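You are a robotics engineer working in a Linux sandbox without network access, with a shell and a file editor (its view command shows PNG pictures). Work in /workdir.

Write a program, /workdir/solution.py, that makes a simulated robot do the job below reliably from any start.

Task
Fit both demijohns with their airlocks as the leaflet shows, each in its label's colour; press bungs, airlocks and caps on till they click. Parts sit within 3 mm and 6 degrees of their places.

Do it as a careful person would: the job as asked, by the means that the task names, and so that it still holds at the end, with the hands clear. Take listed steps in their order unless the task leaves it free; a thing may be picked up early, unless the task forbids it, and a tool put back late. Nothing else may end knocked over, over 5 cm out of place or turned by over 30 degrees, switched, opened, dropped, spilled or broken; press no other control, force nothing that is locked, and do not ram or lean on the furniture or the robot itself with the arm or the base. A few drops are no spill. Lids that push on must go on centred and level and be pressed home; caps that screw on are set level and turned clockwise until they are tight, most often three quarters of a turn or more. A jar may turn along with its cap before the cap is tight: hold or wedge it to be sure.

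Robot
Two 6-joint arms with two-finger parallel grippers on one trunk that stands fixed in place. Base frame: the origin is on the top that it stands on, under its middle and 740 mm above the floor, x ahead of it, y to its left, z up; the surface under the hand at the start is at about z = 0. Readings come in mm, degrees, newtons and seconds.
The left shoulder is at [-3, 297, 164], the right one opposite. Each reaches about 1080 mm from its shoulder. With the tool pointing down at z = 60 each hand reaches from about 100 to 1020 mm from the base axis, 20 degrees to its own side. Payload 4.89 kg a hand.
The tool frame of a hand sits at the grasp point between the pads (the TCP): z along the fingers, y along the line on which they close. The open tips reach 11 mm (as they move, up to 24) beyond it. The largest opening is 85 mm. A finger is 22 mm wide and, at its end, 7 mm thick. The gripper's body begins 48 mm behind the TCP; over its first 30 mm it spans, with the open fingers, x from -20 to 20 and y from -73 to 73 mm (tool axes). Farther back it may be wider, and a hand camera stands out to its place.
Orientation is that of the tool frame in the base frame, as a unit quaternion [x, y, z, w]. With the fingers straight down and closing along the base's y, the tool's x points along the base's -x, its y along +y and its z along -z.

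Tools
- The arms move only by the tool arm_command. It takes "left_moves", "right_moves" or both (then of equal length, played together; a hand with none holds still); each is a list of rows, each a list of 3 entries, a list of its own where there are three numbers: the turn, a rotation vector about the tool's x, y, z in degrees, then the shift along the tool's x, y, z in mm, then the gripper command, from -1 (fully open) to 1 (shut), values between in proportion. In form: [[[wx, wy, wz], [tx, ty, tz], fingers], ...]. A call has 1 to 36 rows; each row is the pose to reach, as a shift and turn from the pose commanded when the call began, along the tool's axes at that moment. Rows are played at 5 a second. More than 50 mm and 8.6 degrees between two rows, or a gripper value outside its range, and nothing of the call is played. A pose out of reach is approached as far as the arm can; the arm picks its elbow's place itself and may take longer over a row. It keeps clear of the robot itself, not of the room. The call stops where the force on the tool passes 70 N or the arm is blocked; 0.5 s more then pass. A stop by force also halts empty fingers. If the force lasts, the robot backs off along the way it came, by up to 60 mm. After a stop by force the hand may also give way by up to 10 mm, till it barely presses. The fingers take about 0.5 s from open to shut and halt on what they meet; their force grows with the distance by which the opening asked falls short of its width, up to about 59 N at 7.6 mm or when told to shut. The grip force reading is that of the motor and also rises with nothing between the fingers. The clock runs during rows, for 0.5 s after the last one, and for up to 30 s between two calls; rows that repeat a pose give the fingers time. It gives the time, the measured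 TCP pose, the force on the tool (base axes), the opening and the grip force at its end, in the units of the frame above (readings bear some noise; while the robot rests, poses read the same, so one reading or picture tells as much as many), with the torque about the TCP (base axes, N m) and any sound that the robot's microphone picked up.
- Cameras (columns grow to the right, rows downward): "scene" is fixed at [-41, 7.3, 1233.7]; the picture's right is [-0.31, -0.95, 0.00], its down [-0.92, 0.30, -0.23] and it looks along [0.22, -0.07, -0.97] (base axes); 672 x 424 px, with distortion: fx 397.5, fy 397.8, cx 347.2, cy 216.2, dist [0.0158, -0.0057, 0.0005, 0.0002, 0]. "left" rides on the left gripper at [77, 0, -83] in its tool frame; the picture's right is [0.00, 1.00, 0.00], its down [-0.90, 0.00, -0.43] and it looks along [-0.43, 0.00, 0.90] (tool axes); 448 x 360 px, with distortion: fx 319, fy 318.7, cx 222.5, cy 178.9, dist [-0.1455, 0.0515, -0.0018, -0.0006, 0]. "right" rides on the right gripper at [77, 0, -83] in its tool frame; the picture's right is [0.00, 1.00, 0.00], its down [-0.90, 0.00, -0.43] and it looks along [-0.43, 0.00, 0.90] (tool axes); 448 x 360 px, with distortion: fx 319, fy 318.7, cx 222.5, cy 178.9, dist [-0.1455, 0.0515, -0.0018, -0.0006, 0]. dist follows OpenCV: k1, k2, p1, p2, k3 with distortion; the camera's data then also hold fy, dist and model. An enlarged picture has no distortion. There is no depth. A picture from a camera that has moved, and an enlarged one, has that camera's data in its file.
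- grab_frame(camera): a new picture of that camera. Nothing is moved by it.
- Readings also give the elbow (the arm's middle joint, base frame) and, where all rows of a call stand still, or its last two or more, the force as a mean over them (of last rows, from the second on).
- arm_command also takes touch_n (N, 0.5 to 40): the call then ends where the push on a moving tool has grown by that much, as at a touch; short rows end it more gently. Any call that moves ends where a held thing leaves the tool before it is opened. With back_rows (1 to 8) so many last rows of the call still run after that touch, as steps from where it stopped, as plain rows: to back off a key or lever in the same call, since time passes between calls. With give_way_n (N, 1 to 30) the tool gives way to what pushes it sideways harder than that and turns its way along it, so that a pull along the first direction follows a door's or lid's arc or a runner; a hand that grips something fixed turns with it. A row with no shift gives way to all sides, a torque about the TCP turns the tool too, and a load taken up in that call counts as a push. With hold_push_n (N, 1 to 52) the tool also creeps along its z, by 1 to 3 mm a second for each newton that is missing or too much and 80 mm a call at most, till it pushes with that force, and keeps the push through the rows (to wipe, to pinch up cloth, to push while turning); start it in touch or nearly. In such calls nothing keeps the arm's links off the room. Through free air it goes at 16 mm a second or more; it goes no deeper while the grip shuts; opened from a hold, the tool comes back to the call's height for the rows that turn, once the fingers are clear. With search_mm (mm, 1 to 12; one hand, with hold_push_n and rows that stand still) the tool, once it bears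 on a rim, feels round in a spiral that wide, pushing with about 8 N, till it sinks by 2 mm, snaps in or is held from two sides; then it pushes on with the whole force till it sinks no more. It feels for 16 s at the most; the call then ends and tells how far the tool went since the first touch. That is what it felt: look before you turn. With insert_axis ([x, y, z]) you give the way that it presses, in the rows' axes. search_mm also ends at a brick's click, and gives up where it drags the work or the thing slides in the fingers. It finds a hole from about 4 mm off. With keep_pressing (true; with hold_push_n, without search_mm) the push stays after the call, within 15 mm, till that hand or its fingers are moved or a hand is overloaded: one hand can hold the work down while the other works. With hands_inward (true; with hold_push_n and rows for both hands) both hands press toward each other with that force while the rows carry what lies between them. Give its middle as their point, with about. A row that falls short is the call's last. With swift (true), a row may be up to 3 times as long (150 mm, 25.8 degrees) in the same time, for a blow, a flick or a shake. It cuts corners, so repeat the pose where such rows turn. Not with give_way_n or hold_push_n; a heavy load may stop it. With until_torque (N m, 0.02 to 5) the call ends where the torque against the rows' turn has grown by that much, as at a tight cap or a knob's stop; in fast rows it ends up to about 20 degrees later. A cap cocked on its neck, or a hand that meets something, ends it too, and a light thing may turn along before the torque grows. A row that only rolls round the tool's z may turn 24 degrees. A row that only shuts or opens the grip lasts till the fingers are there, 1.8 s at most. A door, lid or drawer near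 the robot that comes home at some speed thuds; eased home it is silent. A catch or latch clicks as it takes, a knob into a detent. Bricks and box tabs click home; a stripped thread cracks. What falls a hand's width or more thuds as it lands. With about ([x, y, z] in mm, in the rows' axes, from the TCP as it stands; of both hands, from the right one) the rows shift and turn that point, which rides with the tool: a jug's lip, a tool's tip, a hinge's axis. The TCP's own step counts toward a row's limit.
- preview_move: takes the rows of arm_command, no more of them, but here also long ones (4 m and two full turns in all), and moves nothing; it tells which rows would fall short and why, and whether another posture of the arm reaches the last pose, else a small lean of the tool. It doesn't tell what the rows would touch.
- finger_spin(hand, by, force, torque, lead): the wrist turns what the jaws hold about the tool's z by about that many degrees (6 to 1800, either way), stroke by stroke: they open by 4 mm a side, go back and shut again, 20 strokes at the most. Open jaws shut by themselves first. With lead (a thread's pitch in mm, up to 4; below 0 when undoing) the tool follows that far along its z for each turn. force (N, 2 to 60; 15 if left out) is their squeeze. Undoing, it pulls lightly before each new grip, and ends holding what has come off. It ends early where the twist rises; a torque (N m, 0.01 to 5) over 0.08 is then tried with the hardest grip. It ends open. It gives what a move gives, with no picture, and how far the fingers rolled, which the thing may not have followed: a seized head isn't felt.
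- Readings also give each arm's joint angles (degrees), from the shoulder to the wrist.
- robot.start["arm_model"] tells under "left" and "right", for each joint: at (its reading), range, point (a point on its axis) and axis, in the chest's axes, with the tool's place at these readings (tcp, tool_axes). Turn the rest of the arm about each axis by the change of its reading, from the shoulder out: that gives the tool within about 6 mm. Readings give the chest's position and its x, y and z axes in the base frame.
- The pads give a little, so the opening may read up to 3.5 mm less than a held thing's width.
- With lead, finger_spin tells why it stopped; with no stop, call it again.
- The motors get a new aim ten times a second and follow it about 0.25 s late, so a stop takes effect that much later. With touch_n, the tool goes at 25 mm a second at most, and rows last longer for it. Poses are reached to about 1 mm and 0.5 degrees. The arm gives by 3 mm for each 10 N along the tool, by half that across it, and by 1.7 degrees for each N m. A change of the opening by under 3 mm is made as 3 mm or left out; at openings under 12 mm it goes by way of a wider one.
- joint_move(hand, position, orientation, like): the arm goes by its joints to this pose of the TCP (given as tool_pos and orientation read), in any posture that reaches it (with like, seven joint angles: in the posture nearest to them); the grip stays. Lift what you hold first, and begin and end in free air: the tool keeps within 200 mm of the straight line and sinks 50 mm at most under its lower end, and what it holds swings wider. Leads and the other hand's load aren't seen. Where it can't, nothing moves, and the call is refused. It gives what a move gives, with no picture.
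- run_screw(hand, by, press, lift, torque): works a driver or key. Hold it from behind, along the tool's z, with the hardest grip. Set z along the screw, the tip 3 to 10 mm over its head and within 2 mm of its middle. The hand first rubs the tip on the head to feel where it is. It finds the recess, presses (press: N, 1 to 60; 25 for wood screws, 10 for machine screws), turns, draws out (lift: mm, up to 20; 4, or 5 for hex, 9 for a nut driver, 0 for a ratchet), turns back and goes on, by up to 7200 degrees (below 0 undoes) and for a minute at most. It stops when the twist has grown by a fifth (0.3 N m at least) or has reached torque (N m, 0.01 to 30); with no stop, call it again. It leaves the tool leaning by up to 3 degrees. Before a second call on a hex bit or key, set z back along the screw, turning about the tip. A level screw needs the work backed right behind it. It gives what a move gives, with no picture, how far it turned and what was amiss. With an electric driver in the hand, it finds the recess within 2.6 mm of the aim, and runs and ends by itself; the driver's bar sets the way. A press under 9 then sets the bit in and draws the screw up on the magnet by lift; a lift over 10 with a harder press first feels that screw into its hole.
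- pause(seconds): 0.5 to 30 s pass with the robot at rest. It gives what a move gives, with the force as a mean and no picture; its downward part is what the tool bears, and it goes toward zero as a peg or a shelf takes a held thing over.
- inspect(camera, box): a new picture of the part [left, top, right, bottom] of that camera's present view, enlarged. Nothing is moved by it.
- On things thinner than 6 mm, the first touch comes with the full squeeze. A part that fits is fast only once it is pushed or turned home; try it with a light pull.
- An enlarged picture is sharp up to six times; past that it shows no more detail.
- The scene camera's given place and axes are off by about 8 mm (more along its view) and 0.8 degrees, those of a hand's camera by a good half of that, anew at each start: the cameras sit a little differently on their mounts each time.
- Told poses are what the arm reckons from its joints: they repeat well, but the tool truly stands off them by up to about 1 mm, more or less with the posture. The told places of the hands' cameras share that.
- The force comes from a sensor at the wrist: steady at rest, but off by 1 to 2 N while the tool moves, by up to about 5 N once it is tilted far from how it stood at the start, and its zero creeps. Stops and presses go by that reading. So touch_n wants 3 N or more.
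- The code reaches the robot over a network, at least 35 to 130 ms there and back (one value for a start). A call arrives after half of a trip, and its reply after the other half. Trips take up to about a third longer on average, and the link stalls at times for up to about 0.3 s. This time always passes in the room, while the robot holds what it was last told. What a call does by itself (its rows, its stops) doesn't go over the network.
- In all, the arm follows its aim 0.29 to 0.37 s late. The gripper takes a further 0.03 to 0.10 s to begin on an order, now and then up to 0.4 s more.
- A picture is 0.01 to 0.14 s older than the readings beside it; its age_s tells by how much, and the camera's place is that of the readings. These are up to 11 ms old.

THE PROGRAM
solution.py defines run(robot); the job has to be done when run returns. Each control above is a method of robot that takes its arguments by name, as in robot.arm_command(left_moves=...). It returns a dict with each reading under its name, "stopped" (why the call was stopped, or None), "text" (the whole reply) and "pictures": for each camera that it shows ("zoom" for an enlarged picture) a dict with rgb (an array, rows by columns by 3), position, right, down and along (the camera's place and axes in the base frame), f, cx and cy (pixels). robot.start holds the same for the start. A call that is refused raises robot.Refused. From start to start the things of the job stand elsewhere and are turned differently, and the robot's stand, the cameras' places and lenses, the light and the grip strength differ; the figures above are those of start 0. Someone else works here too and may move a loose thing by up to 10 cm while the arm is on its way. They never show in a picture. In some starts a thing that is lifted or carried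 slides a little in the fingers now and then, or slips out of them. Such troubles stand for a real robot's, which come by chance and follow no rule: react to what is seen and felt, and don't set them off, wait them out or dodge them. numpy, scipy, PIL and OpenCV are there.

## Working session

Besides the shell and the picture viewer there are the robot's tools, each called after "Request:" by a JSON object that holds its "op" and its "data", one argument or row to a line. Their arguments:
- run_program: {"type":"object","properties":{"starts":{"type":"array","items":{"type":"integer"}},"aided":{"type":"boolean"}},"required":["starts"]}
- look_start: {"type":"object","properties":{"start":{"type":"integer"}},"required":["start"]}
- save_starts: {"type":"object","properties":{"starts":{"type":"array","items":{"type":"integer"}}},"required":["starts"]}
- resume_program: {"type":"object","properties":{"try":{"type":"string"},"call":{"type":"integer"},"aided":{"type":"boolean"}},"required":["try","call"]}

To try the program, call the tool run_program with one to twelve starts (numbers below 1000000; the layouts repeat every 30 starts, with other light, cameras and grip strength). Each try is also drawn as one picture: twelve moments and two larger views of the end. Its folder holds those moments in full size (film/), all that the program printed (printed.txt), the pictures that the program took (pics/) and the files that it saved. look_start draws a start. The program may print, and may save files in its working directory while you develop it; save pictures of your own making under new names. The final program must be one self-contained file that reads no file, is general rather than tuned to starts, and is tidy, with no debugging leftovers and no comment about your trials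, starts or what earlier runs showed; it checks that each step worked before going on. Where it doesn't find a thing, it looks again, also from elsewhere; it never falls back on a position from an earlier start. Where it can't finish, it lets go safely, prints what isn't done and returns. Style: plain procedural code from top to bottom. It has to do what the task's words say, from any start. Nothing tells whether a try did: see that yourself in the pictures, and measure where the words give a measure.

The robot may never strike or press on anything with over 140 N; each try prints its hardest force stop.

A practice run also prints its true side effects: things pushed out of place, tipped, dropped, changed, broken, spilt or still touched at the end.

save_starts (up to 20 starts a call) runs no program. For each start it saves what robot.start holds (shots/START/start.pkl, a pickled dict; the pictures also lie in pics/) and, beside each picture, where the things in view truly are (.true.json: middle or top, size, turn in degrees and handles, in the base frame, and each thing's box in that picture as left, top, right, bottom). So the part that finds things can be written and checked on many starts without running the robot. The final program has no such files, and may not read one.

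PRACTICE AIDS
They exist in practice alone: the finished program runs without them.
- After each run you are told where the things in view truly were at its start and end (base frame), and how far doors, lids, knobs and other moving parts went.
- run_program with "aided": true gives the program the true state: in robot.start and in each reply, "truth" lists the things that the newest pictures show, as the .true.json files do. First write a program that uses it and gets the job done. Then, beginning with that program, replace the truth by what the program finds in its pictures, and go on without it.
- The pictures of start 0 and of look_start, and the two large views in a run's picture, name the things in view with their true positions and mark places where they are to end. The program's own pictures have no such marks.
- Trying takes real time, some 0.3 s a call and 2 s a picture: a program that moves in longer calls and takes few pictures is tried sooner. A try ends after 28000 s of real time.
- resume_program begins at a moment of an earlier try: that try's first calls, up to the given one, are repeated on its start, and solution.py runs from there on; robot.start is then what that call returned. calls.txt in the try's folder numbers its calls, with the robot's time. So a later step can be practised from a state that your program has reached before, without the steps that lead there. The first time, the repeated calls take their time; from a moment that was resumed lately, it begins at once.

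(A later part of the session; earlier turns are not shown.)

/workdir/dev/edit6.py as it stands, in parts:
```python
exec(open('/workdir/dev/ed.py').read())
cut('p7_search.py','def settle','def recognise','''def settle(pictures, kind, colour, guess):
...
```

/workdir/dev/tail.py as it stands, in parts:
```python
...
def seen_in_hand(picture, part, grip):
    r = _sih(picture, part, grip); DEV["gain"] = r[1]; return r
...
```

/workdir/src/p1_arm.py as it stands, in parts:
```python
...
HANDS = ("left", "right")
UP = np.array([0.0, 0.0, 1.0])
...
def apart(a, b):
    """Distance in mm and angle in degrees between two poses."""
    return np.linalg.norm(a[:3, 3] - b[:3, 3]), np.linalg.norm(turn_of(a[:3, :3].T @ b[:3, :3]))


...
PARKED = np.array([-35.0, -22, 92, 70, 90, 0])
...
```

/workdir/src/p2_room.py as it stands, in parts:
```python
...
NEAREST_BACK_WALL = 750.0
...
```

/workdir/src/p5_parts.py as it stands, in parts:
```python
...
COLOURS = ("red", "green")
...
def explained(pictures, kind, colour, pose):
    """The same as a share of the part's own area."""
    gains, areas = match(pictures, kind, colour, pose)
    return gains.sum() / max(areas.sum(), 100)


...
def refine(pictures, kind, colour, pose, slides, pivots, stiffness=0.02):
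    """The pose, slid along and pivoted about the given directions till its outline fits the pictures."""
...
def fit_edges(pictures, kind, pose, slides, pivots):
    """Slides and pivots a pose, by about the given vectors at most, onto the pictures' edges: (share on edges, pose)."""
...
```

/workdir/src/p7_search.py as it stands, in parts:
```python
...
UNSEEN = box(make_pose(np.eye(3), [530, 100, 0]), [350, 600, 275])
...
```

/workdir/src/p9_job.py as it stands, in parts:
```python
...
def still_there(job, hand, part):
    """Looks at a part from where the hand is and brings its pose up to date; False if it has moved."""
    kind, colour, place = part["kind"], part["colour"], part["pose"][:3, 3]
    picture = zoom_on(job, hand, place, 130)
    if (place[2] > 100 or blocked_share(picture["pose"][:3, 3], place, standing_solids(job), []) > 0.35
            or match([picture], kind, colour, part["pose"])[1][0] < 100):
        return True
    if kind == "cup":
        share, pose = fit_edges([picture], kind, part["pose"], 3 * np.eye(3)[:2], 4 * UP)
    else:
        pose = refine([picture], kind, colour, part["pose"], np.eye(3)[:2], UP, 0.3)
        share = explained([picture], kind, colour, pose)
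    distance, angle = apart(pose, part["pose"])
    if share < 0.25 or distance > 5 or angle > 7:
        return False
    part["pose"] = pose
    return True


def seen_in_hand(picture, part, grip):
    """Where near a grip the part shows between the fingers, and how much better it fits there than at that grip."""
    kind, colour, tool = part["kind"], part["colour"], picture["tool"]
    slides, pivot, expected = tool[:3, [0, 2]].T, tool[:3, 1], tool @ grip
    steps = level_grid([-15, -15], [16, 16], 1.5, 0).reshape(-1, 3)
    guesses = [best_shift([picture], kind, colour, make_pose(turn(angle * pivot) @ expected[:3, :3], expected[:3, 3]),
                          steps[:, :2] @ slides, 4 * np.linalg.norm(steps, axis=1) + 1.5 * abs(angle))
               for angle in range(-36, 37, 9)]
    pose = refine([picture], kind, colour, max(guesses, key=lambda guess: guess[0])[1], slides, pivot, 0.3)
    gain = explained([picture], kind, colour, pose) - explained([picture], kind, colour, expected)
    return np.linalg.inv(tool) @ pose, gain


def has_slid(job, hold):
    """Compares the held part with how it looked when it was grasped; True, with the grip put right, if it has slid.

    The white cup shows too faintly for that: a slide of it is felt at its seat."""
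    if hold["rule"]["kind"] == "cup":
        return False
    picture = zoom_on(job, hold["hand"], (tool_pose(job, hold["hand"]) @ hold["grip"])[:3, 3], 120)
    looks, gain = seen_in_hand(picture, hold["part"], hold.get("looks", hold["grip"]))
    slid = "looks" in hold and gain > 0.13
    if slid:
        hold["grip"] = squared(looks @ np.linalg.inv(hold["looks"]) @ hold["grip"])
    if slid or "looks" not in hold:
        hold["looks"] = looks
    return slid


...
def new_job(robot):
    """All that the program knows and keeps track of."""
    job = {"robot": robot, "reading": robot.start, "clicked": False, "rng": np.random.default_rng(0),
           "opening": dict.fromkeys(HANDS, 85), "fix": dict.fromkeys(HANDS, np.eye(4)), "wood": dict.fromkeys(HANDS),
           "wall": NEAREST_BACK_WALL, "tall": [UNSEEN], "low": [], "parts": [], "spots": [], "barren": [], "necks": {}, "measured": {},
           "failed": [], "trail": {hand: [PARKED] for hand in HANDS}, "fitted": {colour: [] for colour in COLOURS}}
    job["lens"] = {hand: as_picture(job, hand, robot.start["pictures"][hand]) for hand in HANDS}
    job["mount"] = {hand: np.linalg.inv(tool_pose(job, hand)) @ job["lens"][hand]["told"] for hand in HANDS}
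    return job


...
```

```bash
cd /workdir; cat > /tmp/e.py <<'E'
exec(open('/workdir/dev/ed.py').read())
f='/workdir/src/p9_job.py'
import inspect
s=open(f).read()
old=s[s.index('    if kind == "cup":\n        share, pose = fit_edges([picture]'):s.index('    part["pose"] = pose\n    return True')]
new='''    seen = False
    if kind != "cup":
        pose = refine([picture], kind, colour, part["pose"], np.eye(3)[:2], UP, 0.3)
        seen = explained([picture], kind, colour, pose) > 0.25
    if not seen:
        share, pose = fit_edges([picture], kind, part["pose"], 3 * np.eye(3)[:2], 4 * UP)
        seen = share > (0.25 if kind == "cup" else 0.4)
    distance, angle = apart(pose, part["pose"])
    if not seen or distance > 5 or angle > 7:
        return False
'''
s=s.replace(old,new)
old=s[s.index('    """Where near a grip the part shows between'):s.index('    kind, colour, tool = part["kind"], part["colour"], picture["tool"]')]
s=s.replace(old,'''    """Where near a grip the part shows between the fingers, and whether that is plainly not at that grip.

    Glare can wash its colour out, so its edges have to agree."""
''')
old=s[s.index('    gain = explained([picture], kind, colour, pose) - explained'):s.index('def has_slid')]
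s=s.replace(old,'''    moved = explained([picture], kind, colour, pose) - explained([picture], kind, colour, expected) > 0.13
    if moved:
        new, old = (fit_edges([picture], kind, place, 1.5 * slides, 3 * pivot)[0] for place in (pose, expected))
        moved = new > old - 0.05
    return np.linalg.inv(tool) @ pose, moved


''')
s=s.replace('''    looks, gain = seen_in_hand(picture, hold["part"], hold.get("looks", hold["grip"]))
    slid = "looks" in hold and gain > 0.13
''','''    looks, moved = seen_in_hand(picture, hold["part"], hold.get("looks", hold["grip"]))
    slid = moved and "looks" in hold
''')
s=s.replace('''           "wall": NEAREST_BACK_WALL, "tall": [UNSEEN], "low": [], "parts": [], "spots": [], "barren": [], "necks": {}, "measured": {},
           "failed": [], "trail": {hand: [PARKED] for hand in HANDS}, "fitted": {colour: [] for colour in COLOURS}}''','''           "wall": NEAREST_BACK_WALL, "tall": [UNSEEN], "low": [], "parts": [], "spots": [], "barren": [],
           "necks": {}, "measured": {}, "failed": [], "trail": {hand: [PARKED] for hand in HANDS},
           "fitted": {colour: [] for colour in COLOURS}}''')
open(f,'w').write(s)
E
python /tmp/e.py; sh dev/mk.sh tail.py stress.py; cat src/p1_arm.py src/p2_room.py src/p3_move.py
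```

```text
1920 solution.py
import itertools

import cv2
import numpy as np
from scipy import ndimage
from scipy.optimize import least_squares
from scipy.spatial.transform import Rotation

HANDS = ("left", "right")
UP = np.array([0.0, 0.0, 1.0])


# ---------------------------------------------------------------- poses

def unit(v):
    v = np.asarray(v, float)
    return v / np.maximum(np.linalg.norm(v, axis=-1, keepdims=True), 1e-9)


def turn(rotvec):
    return Rotation.from_rotvec(rotvec, degrees=True).as_matrix()


def turn_of(axes):
    return Rotation.from_matrix(axes).as_rotvec(degrees=True)


def angle_between(a, b):
    return np.degrees(np.arccos(np.clip(unit(a) @ unit(b), -1, 1)))


def make_pose(axes, place):
    pose = np.eye(4)
    pose[:3, :3], pose[:3, 3] = axes, place
    return pose


def pose_along(place, axis):
    """A pose at place whose z is axis; its y is level where the axis isn't upright."""
    z = unit(axis)
    y = unit(np.cross(UP if abs(z[2]) < 0.95 else [-1.0, 0, 0], z))
    return make_pose(np.c_[np.cross(y, z), y, z], place)


def shifted(pose, by):
    return make_pose(pose[:3, :3], pose[:3, 3] + by)


def apply(pose, points):
    return np.asarray(points, float) @ pose[:3, :3].T + pose[:3, 3]


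def between(a, b, share):
    swing = turn(turn_of(a[:3, :3].T @ b[:3, :3]) * share)
    return make_pose(a[:3, :3] @ swing, a[:3, 3] + share * (b[:3, 3] - a[:3, 3]))


def apart(a, b):
    """Distance in mm and angle in degrees between two poses."""
    return np.linalg.norm(a[:3, 3] - b[:3, 3]), np.linalg.norm(turn_of(a[:3, :3].T @ b[:3, :3]))


def ring(count):
    angles = np.arange(count) * 2 * np.pi / count
    return np.c_[np.cos(angles), np.sin(angles), 0 * angles]


# ---------------------------------------------------------------- the arms
# The figures are the right arm's; the left one is its mirror image.

ARM_FOOT = np.array([60.0, -420.0, 164.0])
UPPER_ARM, FOREARM, WRIST_SIDE, WRIST_LINK, WRIST_TO_TCP = 425.0, 392.0, 134.0, 100.0, 242.0
TOOL_AT_ZERO = np.array([[-1.0, 0, 0], [0, 0, 1], [0, 1, 0]])
MIRROR = np.diag([1.0, -1, 1, 1])
JOINT_LOW = np.array([-165.0, -90, 15, -62, 14, -171])
JOINT_HIGH = np.array([165.0, 105, 161, 268, 165, 171])
PARKED = np.array([-35.0, -22, 92, 70, 90, 0])


def skeleton(hand, joints):
    """For rows of joint angles: the tool poses, and the links as (one end, other end, radius)."""
    q = np.radians(np.atleast_2d(joints))
    swing = Rotation.from_euler("z", q[:, :1]).as_matrix()
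    out, side = swing[:, :, 0], swing[:, :, 1]
    pitch = q[:, 1] + q[:, 2] - q[:, 3]
    upper, fore, link = (np.sin(a)[:, None] * out + np.cos(a)[:, None] * UP
                         for a in (q[:, 1], q[:, 1] + q[:, 2], pitch + np.pi / 2))
    foot = np.tile(ARM_FOOT, (len(q), 1))
    elbow = foot + UPPER_ARM * upper
    wrist = elbow + FOREARM * fore
    centre = wrist + WRIST_SIDE * side + WRIST_LINK * link
    tools = np.tile(np.eye(4), (len(q), 1, 1))
    bend = Rotation.from_euler("YXY", np.c_[pitch, -q[:, 4], q[:, 5]]).as_matrix()
    tools[:, :3, :3] = swing @ bend @ TOOL_AT_ZERO
    tools[:, :3, 3] = centre + WRIST_TO_TCP * tools[:, :3, 2]
    links = {"foot": (foot - 164 * UP, foot + 8 * UP, 74),
             "shoulder": (foot + 38 * side, foot + 158 * side, 62),
             "upper": (foot + 138 * side, elbow + 138 * side, 52),
             "elbow": (elbow + 20 * side, elbow + 150 * side, 60),
             "fore": (elbow + 7 * side, wrist + 7 * side, 42),
             "wrist": (wrist - 13 * side, wrist + 127 * side, 44),
             "link": (centre - 120 * link, centre, 42)}
    if hand == "left":
        tools = MIRROR @ tools @ MIRROR
        links = {name: (a * [1, -1, 1], b * [1, -1, 1], r) for name, (a, b, r) in links.items()}
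    return tools, links


def joints_for(hand, poses):
    """Joint angles (elbow up, wrist unflipped) for rows of tool poses."""
    poses = np.asarray(poses).reshape(-1, 4, 4)
    if hand == "left":
        poses = MIRROR @ poses @ MIRROR
    centre = poses[:, :3, 3] - WRIST_TO_TCP * poses[:, :3, 2] - ARM_FOOT
    span = np.maximum(np.hypot(centre[:, 0], centre[:, 1]), WRIST_SIDE)
    swing = np.arctan2(centre[:, 1], centre[:, 0]) - np.arcsin(WRIST_SIDE / span)
    bend = Rotation.from_euler("z", -swing[:, None]).as_matrix() @ poses[:, :3, :3] @ TOOL_AT_ZERO.T
    pitch = np.arctan2(-bend[:, 0, 1], -bend[:, 2, 1])
    out = np.sqrt(span ** 2 - WRIST_SIDE ** 2) - WRIST_LINK * np.cos(pitch)
    up = centre[:, 2] + WRIST_LINK * np.sin(pitch)
    fold = (out ** 2 + up ** 2 - UPPER_ARM ** 2 - FOREARM ** 2) / (2 * UPPER_ARM * FOREARM)
    elbow = np.arccos(np.clip(fold, -1, 1))
    lean = np.arctan2(out, up) - np.arctan2(FOREARM * np.sin(elbow), UPPER_ARM + FOREARM * np.cos(elbow))
    q = np.degrees(np.c_[swing, lean, elbow, lean + elbow - pitch, np.arccos(np.clip(bend[:, 1, 1], -1, 1)),
                         np.arctan2(-bend[:, 1, 0], bend[:, 1, 2])])
    middle = (JOINT_LOW + JOINT_HIGH) / 2
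    return (q - middle + 180) % 360 + middle - 180


def tip_reach(opening):
    """How far the fingertips stand beyond the TCP at this opening."""
    return np.sqrt(57.5 ** 2 - (opening / 2 - 5.5) ** 2) - 33


def hand_balls(opening):
    """The hand as balls (x, y, z, radius with its margin) in the tool frame."""
    tip, y = tip_reach(opening), opening / 2
    finger = [(x, y + 3.5, tip - back, 4.7) for x in (-7.5, 0, 7.5) for back in (3.5, 13, 23, 33)]
    finger += [(0, y + 8, tip - back, 8) for back in (14, 26, 38)]
    finger += [(x, y + 19, tip - 46, 14) for x in (-6, 6)]
    finger += [(x, y / 2 + 10, tip / 2 - 58, 12) for x in (-9, 9)]
    finger += [(0, y / 2 + 39, tip - 66, 19), (0, 56, -80, 21), (0, 17, -68, 24)]
    body = [(0, 0, z, 44) for z in (-112, -140, -170, -205, -242, -268)]
    body += [(85, 0, -100, 25), (55, 0, -114, 14), (-44, 0, -102, 28)]
    return np.array(finger + [(x, -y, z, r) for x, y, z, r in finger] + body, float)


# ---------------------------------------------------------------- keeping clear

def box(pose, half):
    return {"pose": pose, "half": np.array(half, float)}


def drum(pose, radius, low, high):
    middle = make_pose(pose[:3, :3], apply(pose, [0, 0, (low + high) / 2]))
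    return {"pose": middle, "half": np.array([radius, (high - low) / 2])}


def solid_distance(solid, points):
    local = (points - solid["pose"][:3, 3]) @ solid["pose"][:3, :3]
    if len(solid["half"]) == 2:
        local = np.stack([np.hypot(local[..., 0], local[..., 1]), local[..., 2]], -1)
    over = np.abs(local) - solid["half"]
    return np.sqrt((np.maximum(over, 0) ** 2).sum(-1)) + np.minimum(over.max(-1), 0)


def rod_distance(a, b, points):
    along, offset = (b - a)[:, None], points - a[:, None]
    share = np.clip((offset * along).sum(-1) / (along * along).sum(-1), 0, 1)
    return np.sqrt(((offset - share[..., None] * along) ** 2).sum(-1))


MAST = [drum(np.eye(4), 46, 0, 100), box(make_pose(np.eye(3), [-20, 0, 105]), [98, 27, 20]),
        drum(pose_along([-5, 0, 100], [-140, 0, 660]), 30, 0, 720),
        box(make_pose(np.eye(3), [-110, 0, 1050]), [130, 90, 260])]
CUPBOARD = box(make_pose(np.eye(3), [1110, 980, 1170]), [500, 1250, 500])
SIDE_WALL = box(make_pose(np.eye(3), [0, -1290, 0]), [2000, 500, 2000])
NEAREST_BACK_WALL = 750.0
OVER_BENCH, IN_ROOM = [[-20, -640, 0], [680, 640, 480]], [[-60, -1200, 0], [900, 1200, 800]]


def clearance(hand, joints, solids, other, opening, load, floor, slack):
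    """For rows of joint angles: the room left to the things around, and to the robot's own limits.

    The arm's links count as thicker by slack against the things around."""
    joints = np.atleast_2d(joints)
    own = 2 * np.minimum(joints - JOINT_LOW, JOINT_HIGH - joints).min(1)
    room = np.full(len(joints), -1.0)
    valid = own > -8
    if not valid.any():
        return room, own
    tools, links = skeleton(hand, joints[valid])
    balls = hand_balls(opening) if load is None else np.vstack([hand_balls(opening), load])
    points = balls[:, :3] @ tools[:, :3, :3].transpose(0, 2, 1) + tools[:, None, :3, 3]
    radii = balls[:, 3]
    margins = np.where(balls[:, 0] > 50, 4, 29)
    near_self = [(rod_distance(*links["fore"][:2], points) - radii - margins).min(1) - links["fore"][2],
                 np.linalg.norm((links["link"][1] - links["foot"][0])[:, :2], axis=1) - WRIST_SIDE - 20]
    for name, count in (("link", 3), ("wrist", 3), ("fore", 8), ("elbow", 3), ("upper", 8)):
        if name == "wrist":
            for a, b, radius in (links["foot"], links["shoulder"], links["upper"]):
                near_self.append((rod_distance(a, b, points) - radii).min(1) - radius - 29)
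        a, b, radius = links[name]
        points = np.hstack([points, a[:, None] + np.linspace(0, 1, count)[:, None] * (b - a)[:, None]])
        radii = np.r_[radii, np.full(count, radius + 2.0)]
    for a, b, radius in other:
        near_self.append((rod_distance(a, b, points) - radii).min(1) - radius - 30)
    own[valid] = np.minimum(own[valid], np.min(near_self, 0))
    gaps = np.minimum(points[..., 2] - radii - floor, 60)
    radii = radii + slack * (np.arange(len(radii)) >= len(balls))
    flat, flat_gaps, flat_radii = points.reshape(-1, 3), gaps.reshape(-1), np.tile(radii, len(points))
    for solid in solids + MAST + [CUPBOARD, SIDE_WALL]:
        top = solid["pose"][2, 3] + np.linalg.norm(solid["half"])
        low = np.flatnonzero(flat[:, 2] - flat_radii < top + 40)
        flat_gaps[low] = np.minimum(flat_gaps[low], solid_distance(solid, flat[low]) - flat_radii[low])
    room[valid] = gaps.min(1)
    return room, own


def arm_rods(hand, joints):
    """A resting arm as rods that the other arm keeps clear of."""
    tools, links = skeleton(hand, joints)
    parts = [([0, 0, -260], [0, 0, -100], 44), ([0, -55, -70], [0, 55, -70], 22),
             ([0, -48, -5], [0, 48, -5], 22), ([0, 0, -110], [85, 0, -100], 22)]
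    return list(links.values()) + [(apply(tools[0], [a]), apply(tools[0], [b]), r) for a, b, r in parts]


def joint_line(a, b, step=2.0):
    count = int(np.abs((b - a) * [2, 2, 1.5, 1, 1, 0.6]).max() / step) + 2
    return np.linspace(a, b, count)


def joint_cost(a, b):
    return np.linalg.norm((a - b) * [1.5, 1.5, 1.2, 0.8, 0.8, 0.5], axis=-1)


def find_way(hand, start, goal, check, carrying, own_margin, trail, rng):
    """Corner points in joint space from start to goal, or None.

    check gives the clearance of joint rows; trail holds corners that the arm has come by."""
    ends = np.array([start, goal])
    end_room, end_own = check(ends)
    end_tools = skeleton(hand, ends)[0]
    if end_own[1] < -4:
        return None
    bounds = np.vstack([OVER_BENCH if carrying else IN_ROOM, end_tools[:, :3, 3] - 10, end_tools[:, :3, 3] + 10])
    low, high = bounds.min(0), bounds.max(0)

    def free(rows):
        room, own = check(rows)
        tools = skeleton(hand, rows)[0]
        need_room, need_own = 22.0, own_margin
        for k in (0, 1):
            away = np.linalg.norm(tools[:, :3, 3] - end_tools[k, :3, 3], axis=1) + joint_cost(rows, ends[k])
            need_room = np.minimum(need_room, end_room[k] - 1 + 0.12 * away)
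            need_own = np.minimum(need_own, end_own[k] - 1.5 + 0.04 * away)
        return (room >= need_room) & (own >= need_own) & ((tools[:, :3, 3] > low) & (tools[:, :3, 3] < high)).all(1)

    def joined(a, b):
        line = joint_line(a, b)
        return free(line[3::6] if len(line) > 12 else line).all() and free(line).all()

    def grown(tree, via):
        """A way from the tree's root to via, by one of the tree's ways; or None."""
        ways = sorted(tree, key=lambda way: joint_cost(way[-1], via) + 12 * len(way))
        for way in tree[:1] + [way for way in ways[:2] if len(way) > 1]:
            if joined(way[-1], via):
                tree.append(way + [via])
                return tree[-1]
        return None

    if joined(start, goal):
        return [start, goal]
    trees = [[start]], [[goal]]
    for spread in (10, 18, 28, 40, 55, 10, 18, 28):
        along = start + rng.uniform(0, 1, (70, 1)) * (goal - start)
        branches = [tree[k][-1] for tree in trees for k in rng.integers(len(tree), size=15)]
        raised = [shifted(tool, [rng.normal(spread, spread), rng.normal(0, spread), rng.uniform(30, 300)])
                  for tool in end_tools for _ in range(15)]
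        vias = np.vstack([np.vstack([along, branches]) + rng.normal(0, spread, (100, 6)), joints_for(hand, raised), trail])
        vias = vias[free(vias)]
        for via in vias[np.argsort(joint_cost(vias, start) + joint_cost(vias, goal))][:40]:
            first, second = (grown(tree, via) for tree in trees)
            if first and second:
                return first + second[-2::-1]
    return None


# ---------------------------------------------------------------- moving

ABOVE_PARTS = 40.0


def call(job, name, **arguments):
    reply = getattr(job["robot"], name)(**arguments)
    if "left_tool_pos" in reply:
        job["reading"] = reply
    heard = " ".join(line for line in reply["text"].splitlines() if line.startswith("heard"))
    job["clicked"] |= "snap" in heard or "click" in heard
    return reply


def tool_pose(job, hand):
    reading = job["reading"]
    return make_pose(Rotation.from_quat(reading[hand + "_orientation"]).as_matrix(), reading[hand + "_tool_pos"])


def joints_now(job, hand):
    return np.delete(np.array(job["reading"][hand + "_joint angles"], float), 2)


def other_hand(hand):
    return HANDS[hand == "left"]


def rows_for(job, hand, poses):
    back = np.linalg.inv(tool_pose(job, hand))
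    fingers = float(np.clip(1 - job["opening"][hand] / 42.5, -1, 1))
    return [[turn_of((back @ pose)[:3, :3]).tolist(), (back @ pose)[:3, 3].tolist(), fingers] for pose in poses]


def play(job, hand, poses, **options):
    """Moves the hand through poses; False if a call was cut short."""
    calls = -(-len(poses) // 36)
    for chunk in np.array_split(np.array(poses), calls):
        if call(job, "arm_command", **{hand + "_moves": rows_for(job, hand, chunk)}, **options)["stopped"]:
            return False
    return True


def lost_hold(job):
    """Whether the last call was cut short because the hand came away from a thing that it touched."""
    return "left the tool" in (job["reading"].get("stopped") or "")


def straight(start, goal, step):
    distance, angle = apart(start, goal)
    count = int(max(distance / step, angle / 6)) + 1
    return [between(start, goal, (k + 1) / count) for k in range(count)]


def glide(job, hand, goal, step=25, **options):
    """A straight move; True if the hand got there."""
    done = play(job, hand, straight(tool_pose(job, hand), goal, step) + [goal], **options)
    distance, angle = apart(tool_pose(job, hand), goal)
    return done and distance < 4 and angle < 2


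def set_fingers(job, hand, opening):
    job["opening"][hand] = opening
    for _ in range(3):
        if play(job, hand, [tool_pose(job, hand)] * 3):
            return


def way_poses(hand, way):
    """Tool poses along a way, spaced to fit the rows and easing in and out of its corners."""
    poses = []
    for a, b in zip(way, way[1:]):
        line = joint_line(a, b, 0.5)
        tools = skeleton(hand, line)[0]
        steps = [max(d / 42, t / 7.4, np.abs(line[1] - line[0]).max() / 10)
                 for d, t in map(apart, tools, tools[1:])]
        length = np.r_[0, np.cumsum(steps)]
        marks = np.linspace(0, length[-1], int(length[-1]) + 2)
        marks = np.r_[marks[1] / 3, marks[1:-1], length[-1] - marks[1] / 3, length[-1]]
        shares = np.interp(marks, length, np.linspace(0, 1, len(line)))
        poses += list(skeleton(hand, a + shares[:, None] * (b - a))[0])
    return poses + poses[-1:]


def checker(job, hand, opening, load=None, other_joints=None, floor=ABOVE_PARTS, slack=8):
    """The clearance of joint rows of one arm, as a function, for the room as it is known now."""
    other = other_hand(hand)
    rods = arm_rods(other, joints_now(job, other) if other_joints is None else other_joints)
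    solids = known_solids(job)
    return lambda joints: clearance(hand, joints, solids, rods, opening, load, floor, slack)


def stands_at(job, hand, joints):
    distance, angle = apart(tool_pose(job, hand), skeleton(hand, joints)[0][0])
    return distance < 5 and angle < 2


def travel(job, hand, goal, load=None):
    """Takes the arm to these joint angles by a clear way; True if it got there."""
    for own_margin in (3, 12, 24):
        if stands_at(job, hand, goal):
            break
        opening = max(job["opening"][hand], job["reading"][hand + "_grip_width"])
        start = joints_for(hand, tool_pose(job, hand))[0]
        check = checker(job, hand, opening, load)
        way = find_way(hand, start, goal, check, load is not None, own_margin, job["trail"][hand][-8:], job["rng"])
        if way is None:
            break
        job["trail"][hand] += way[1:]
        if not play(job, hand, way_poses(hand, way)) and (load is not None or not lost_hold(job)):
            break
    return stands_at(job, hand, goal)


def reach(job, hand, goal, other_joints=PARKED):
    """Takes the other arm out of the way, to other_joints, and this one to goal."""
    if not travel(job, other_hand(hand), other_joints):
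        if not (travel(job, hand, PARKED) and travel(job, other_hand(hand), other_joints)):
            return False
    return travel(job, hand, goal)
```

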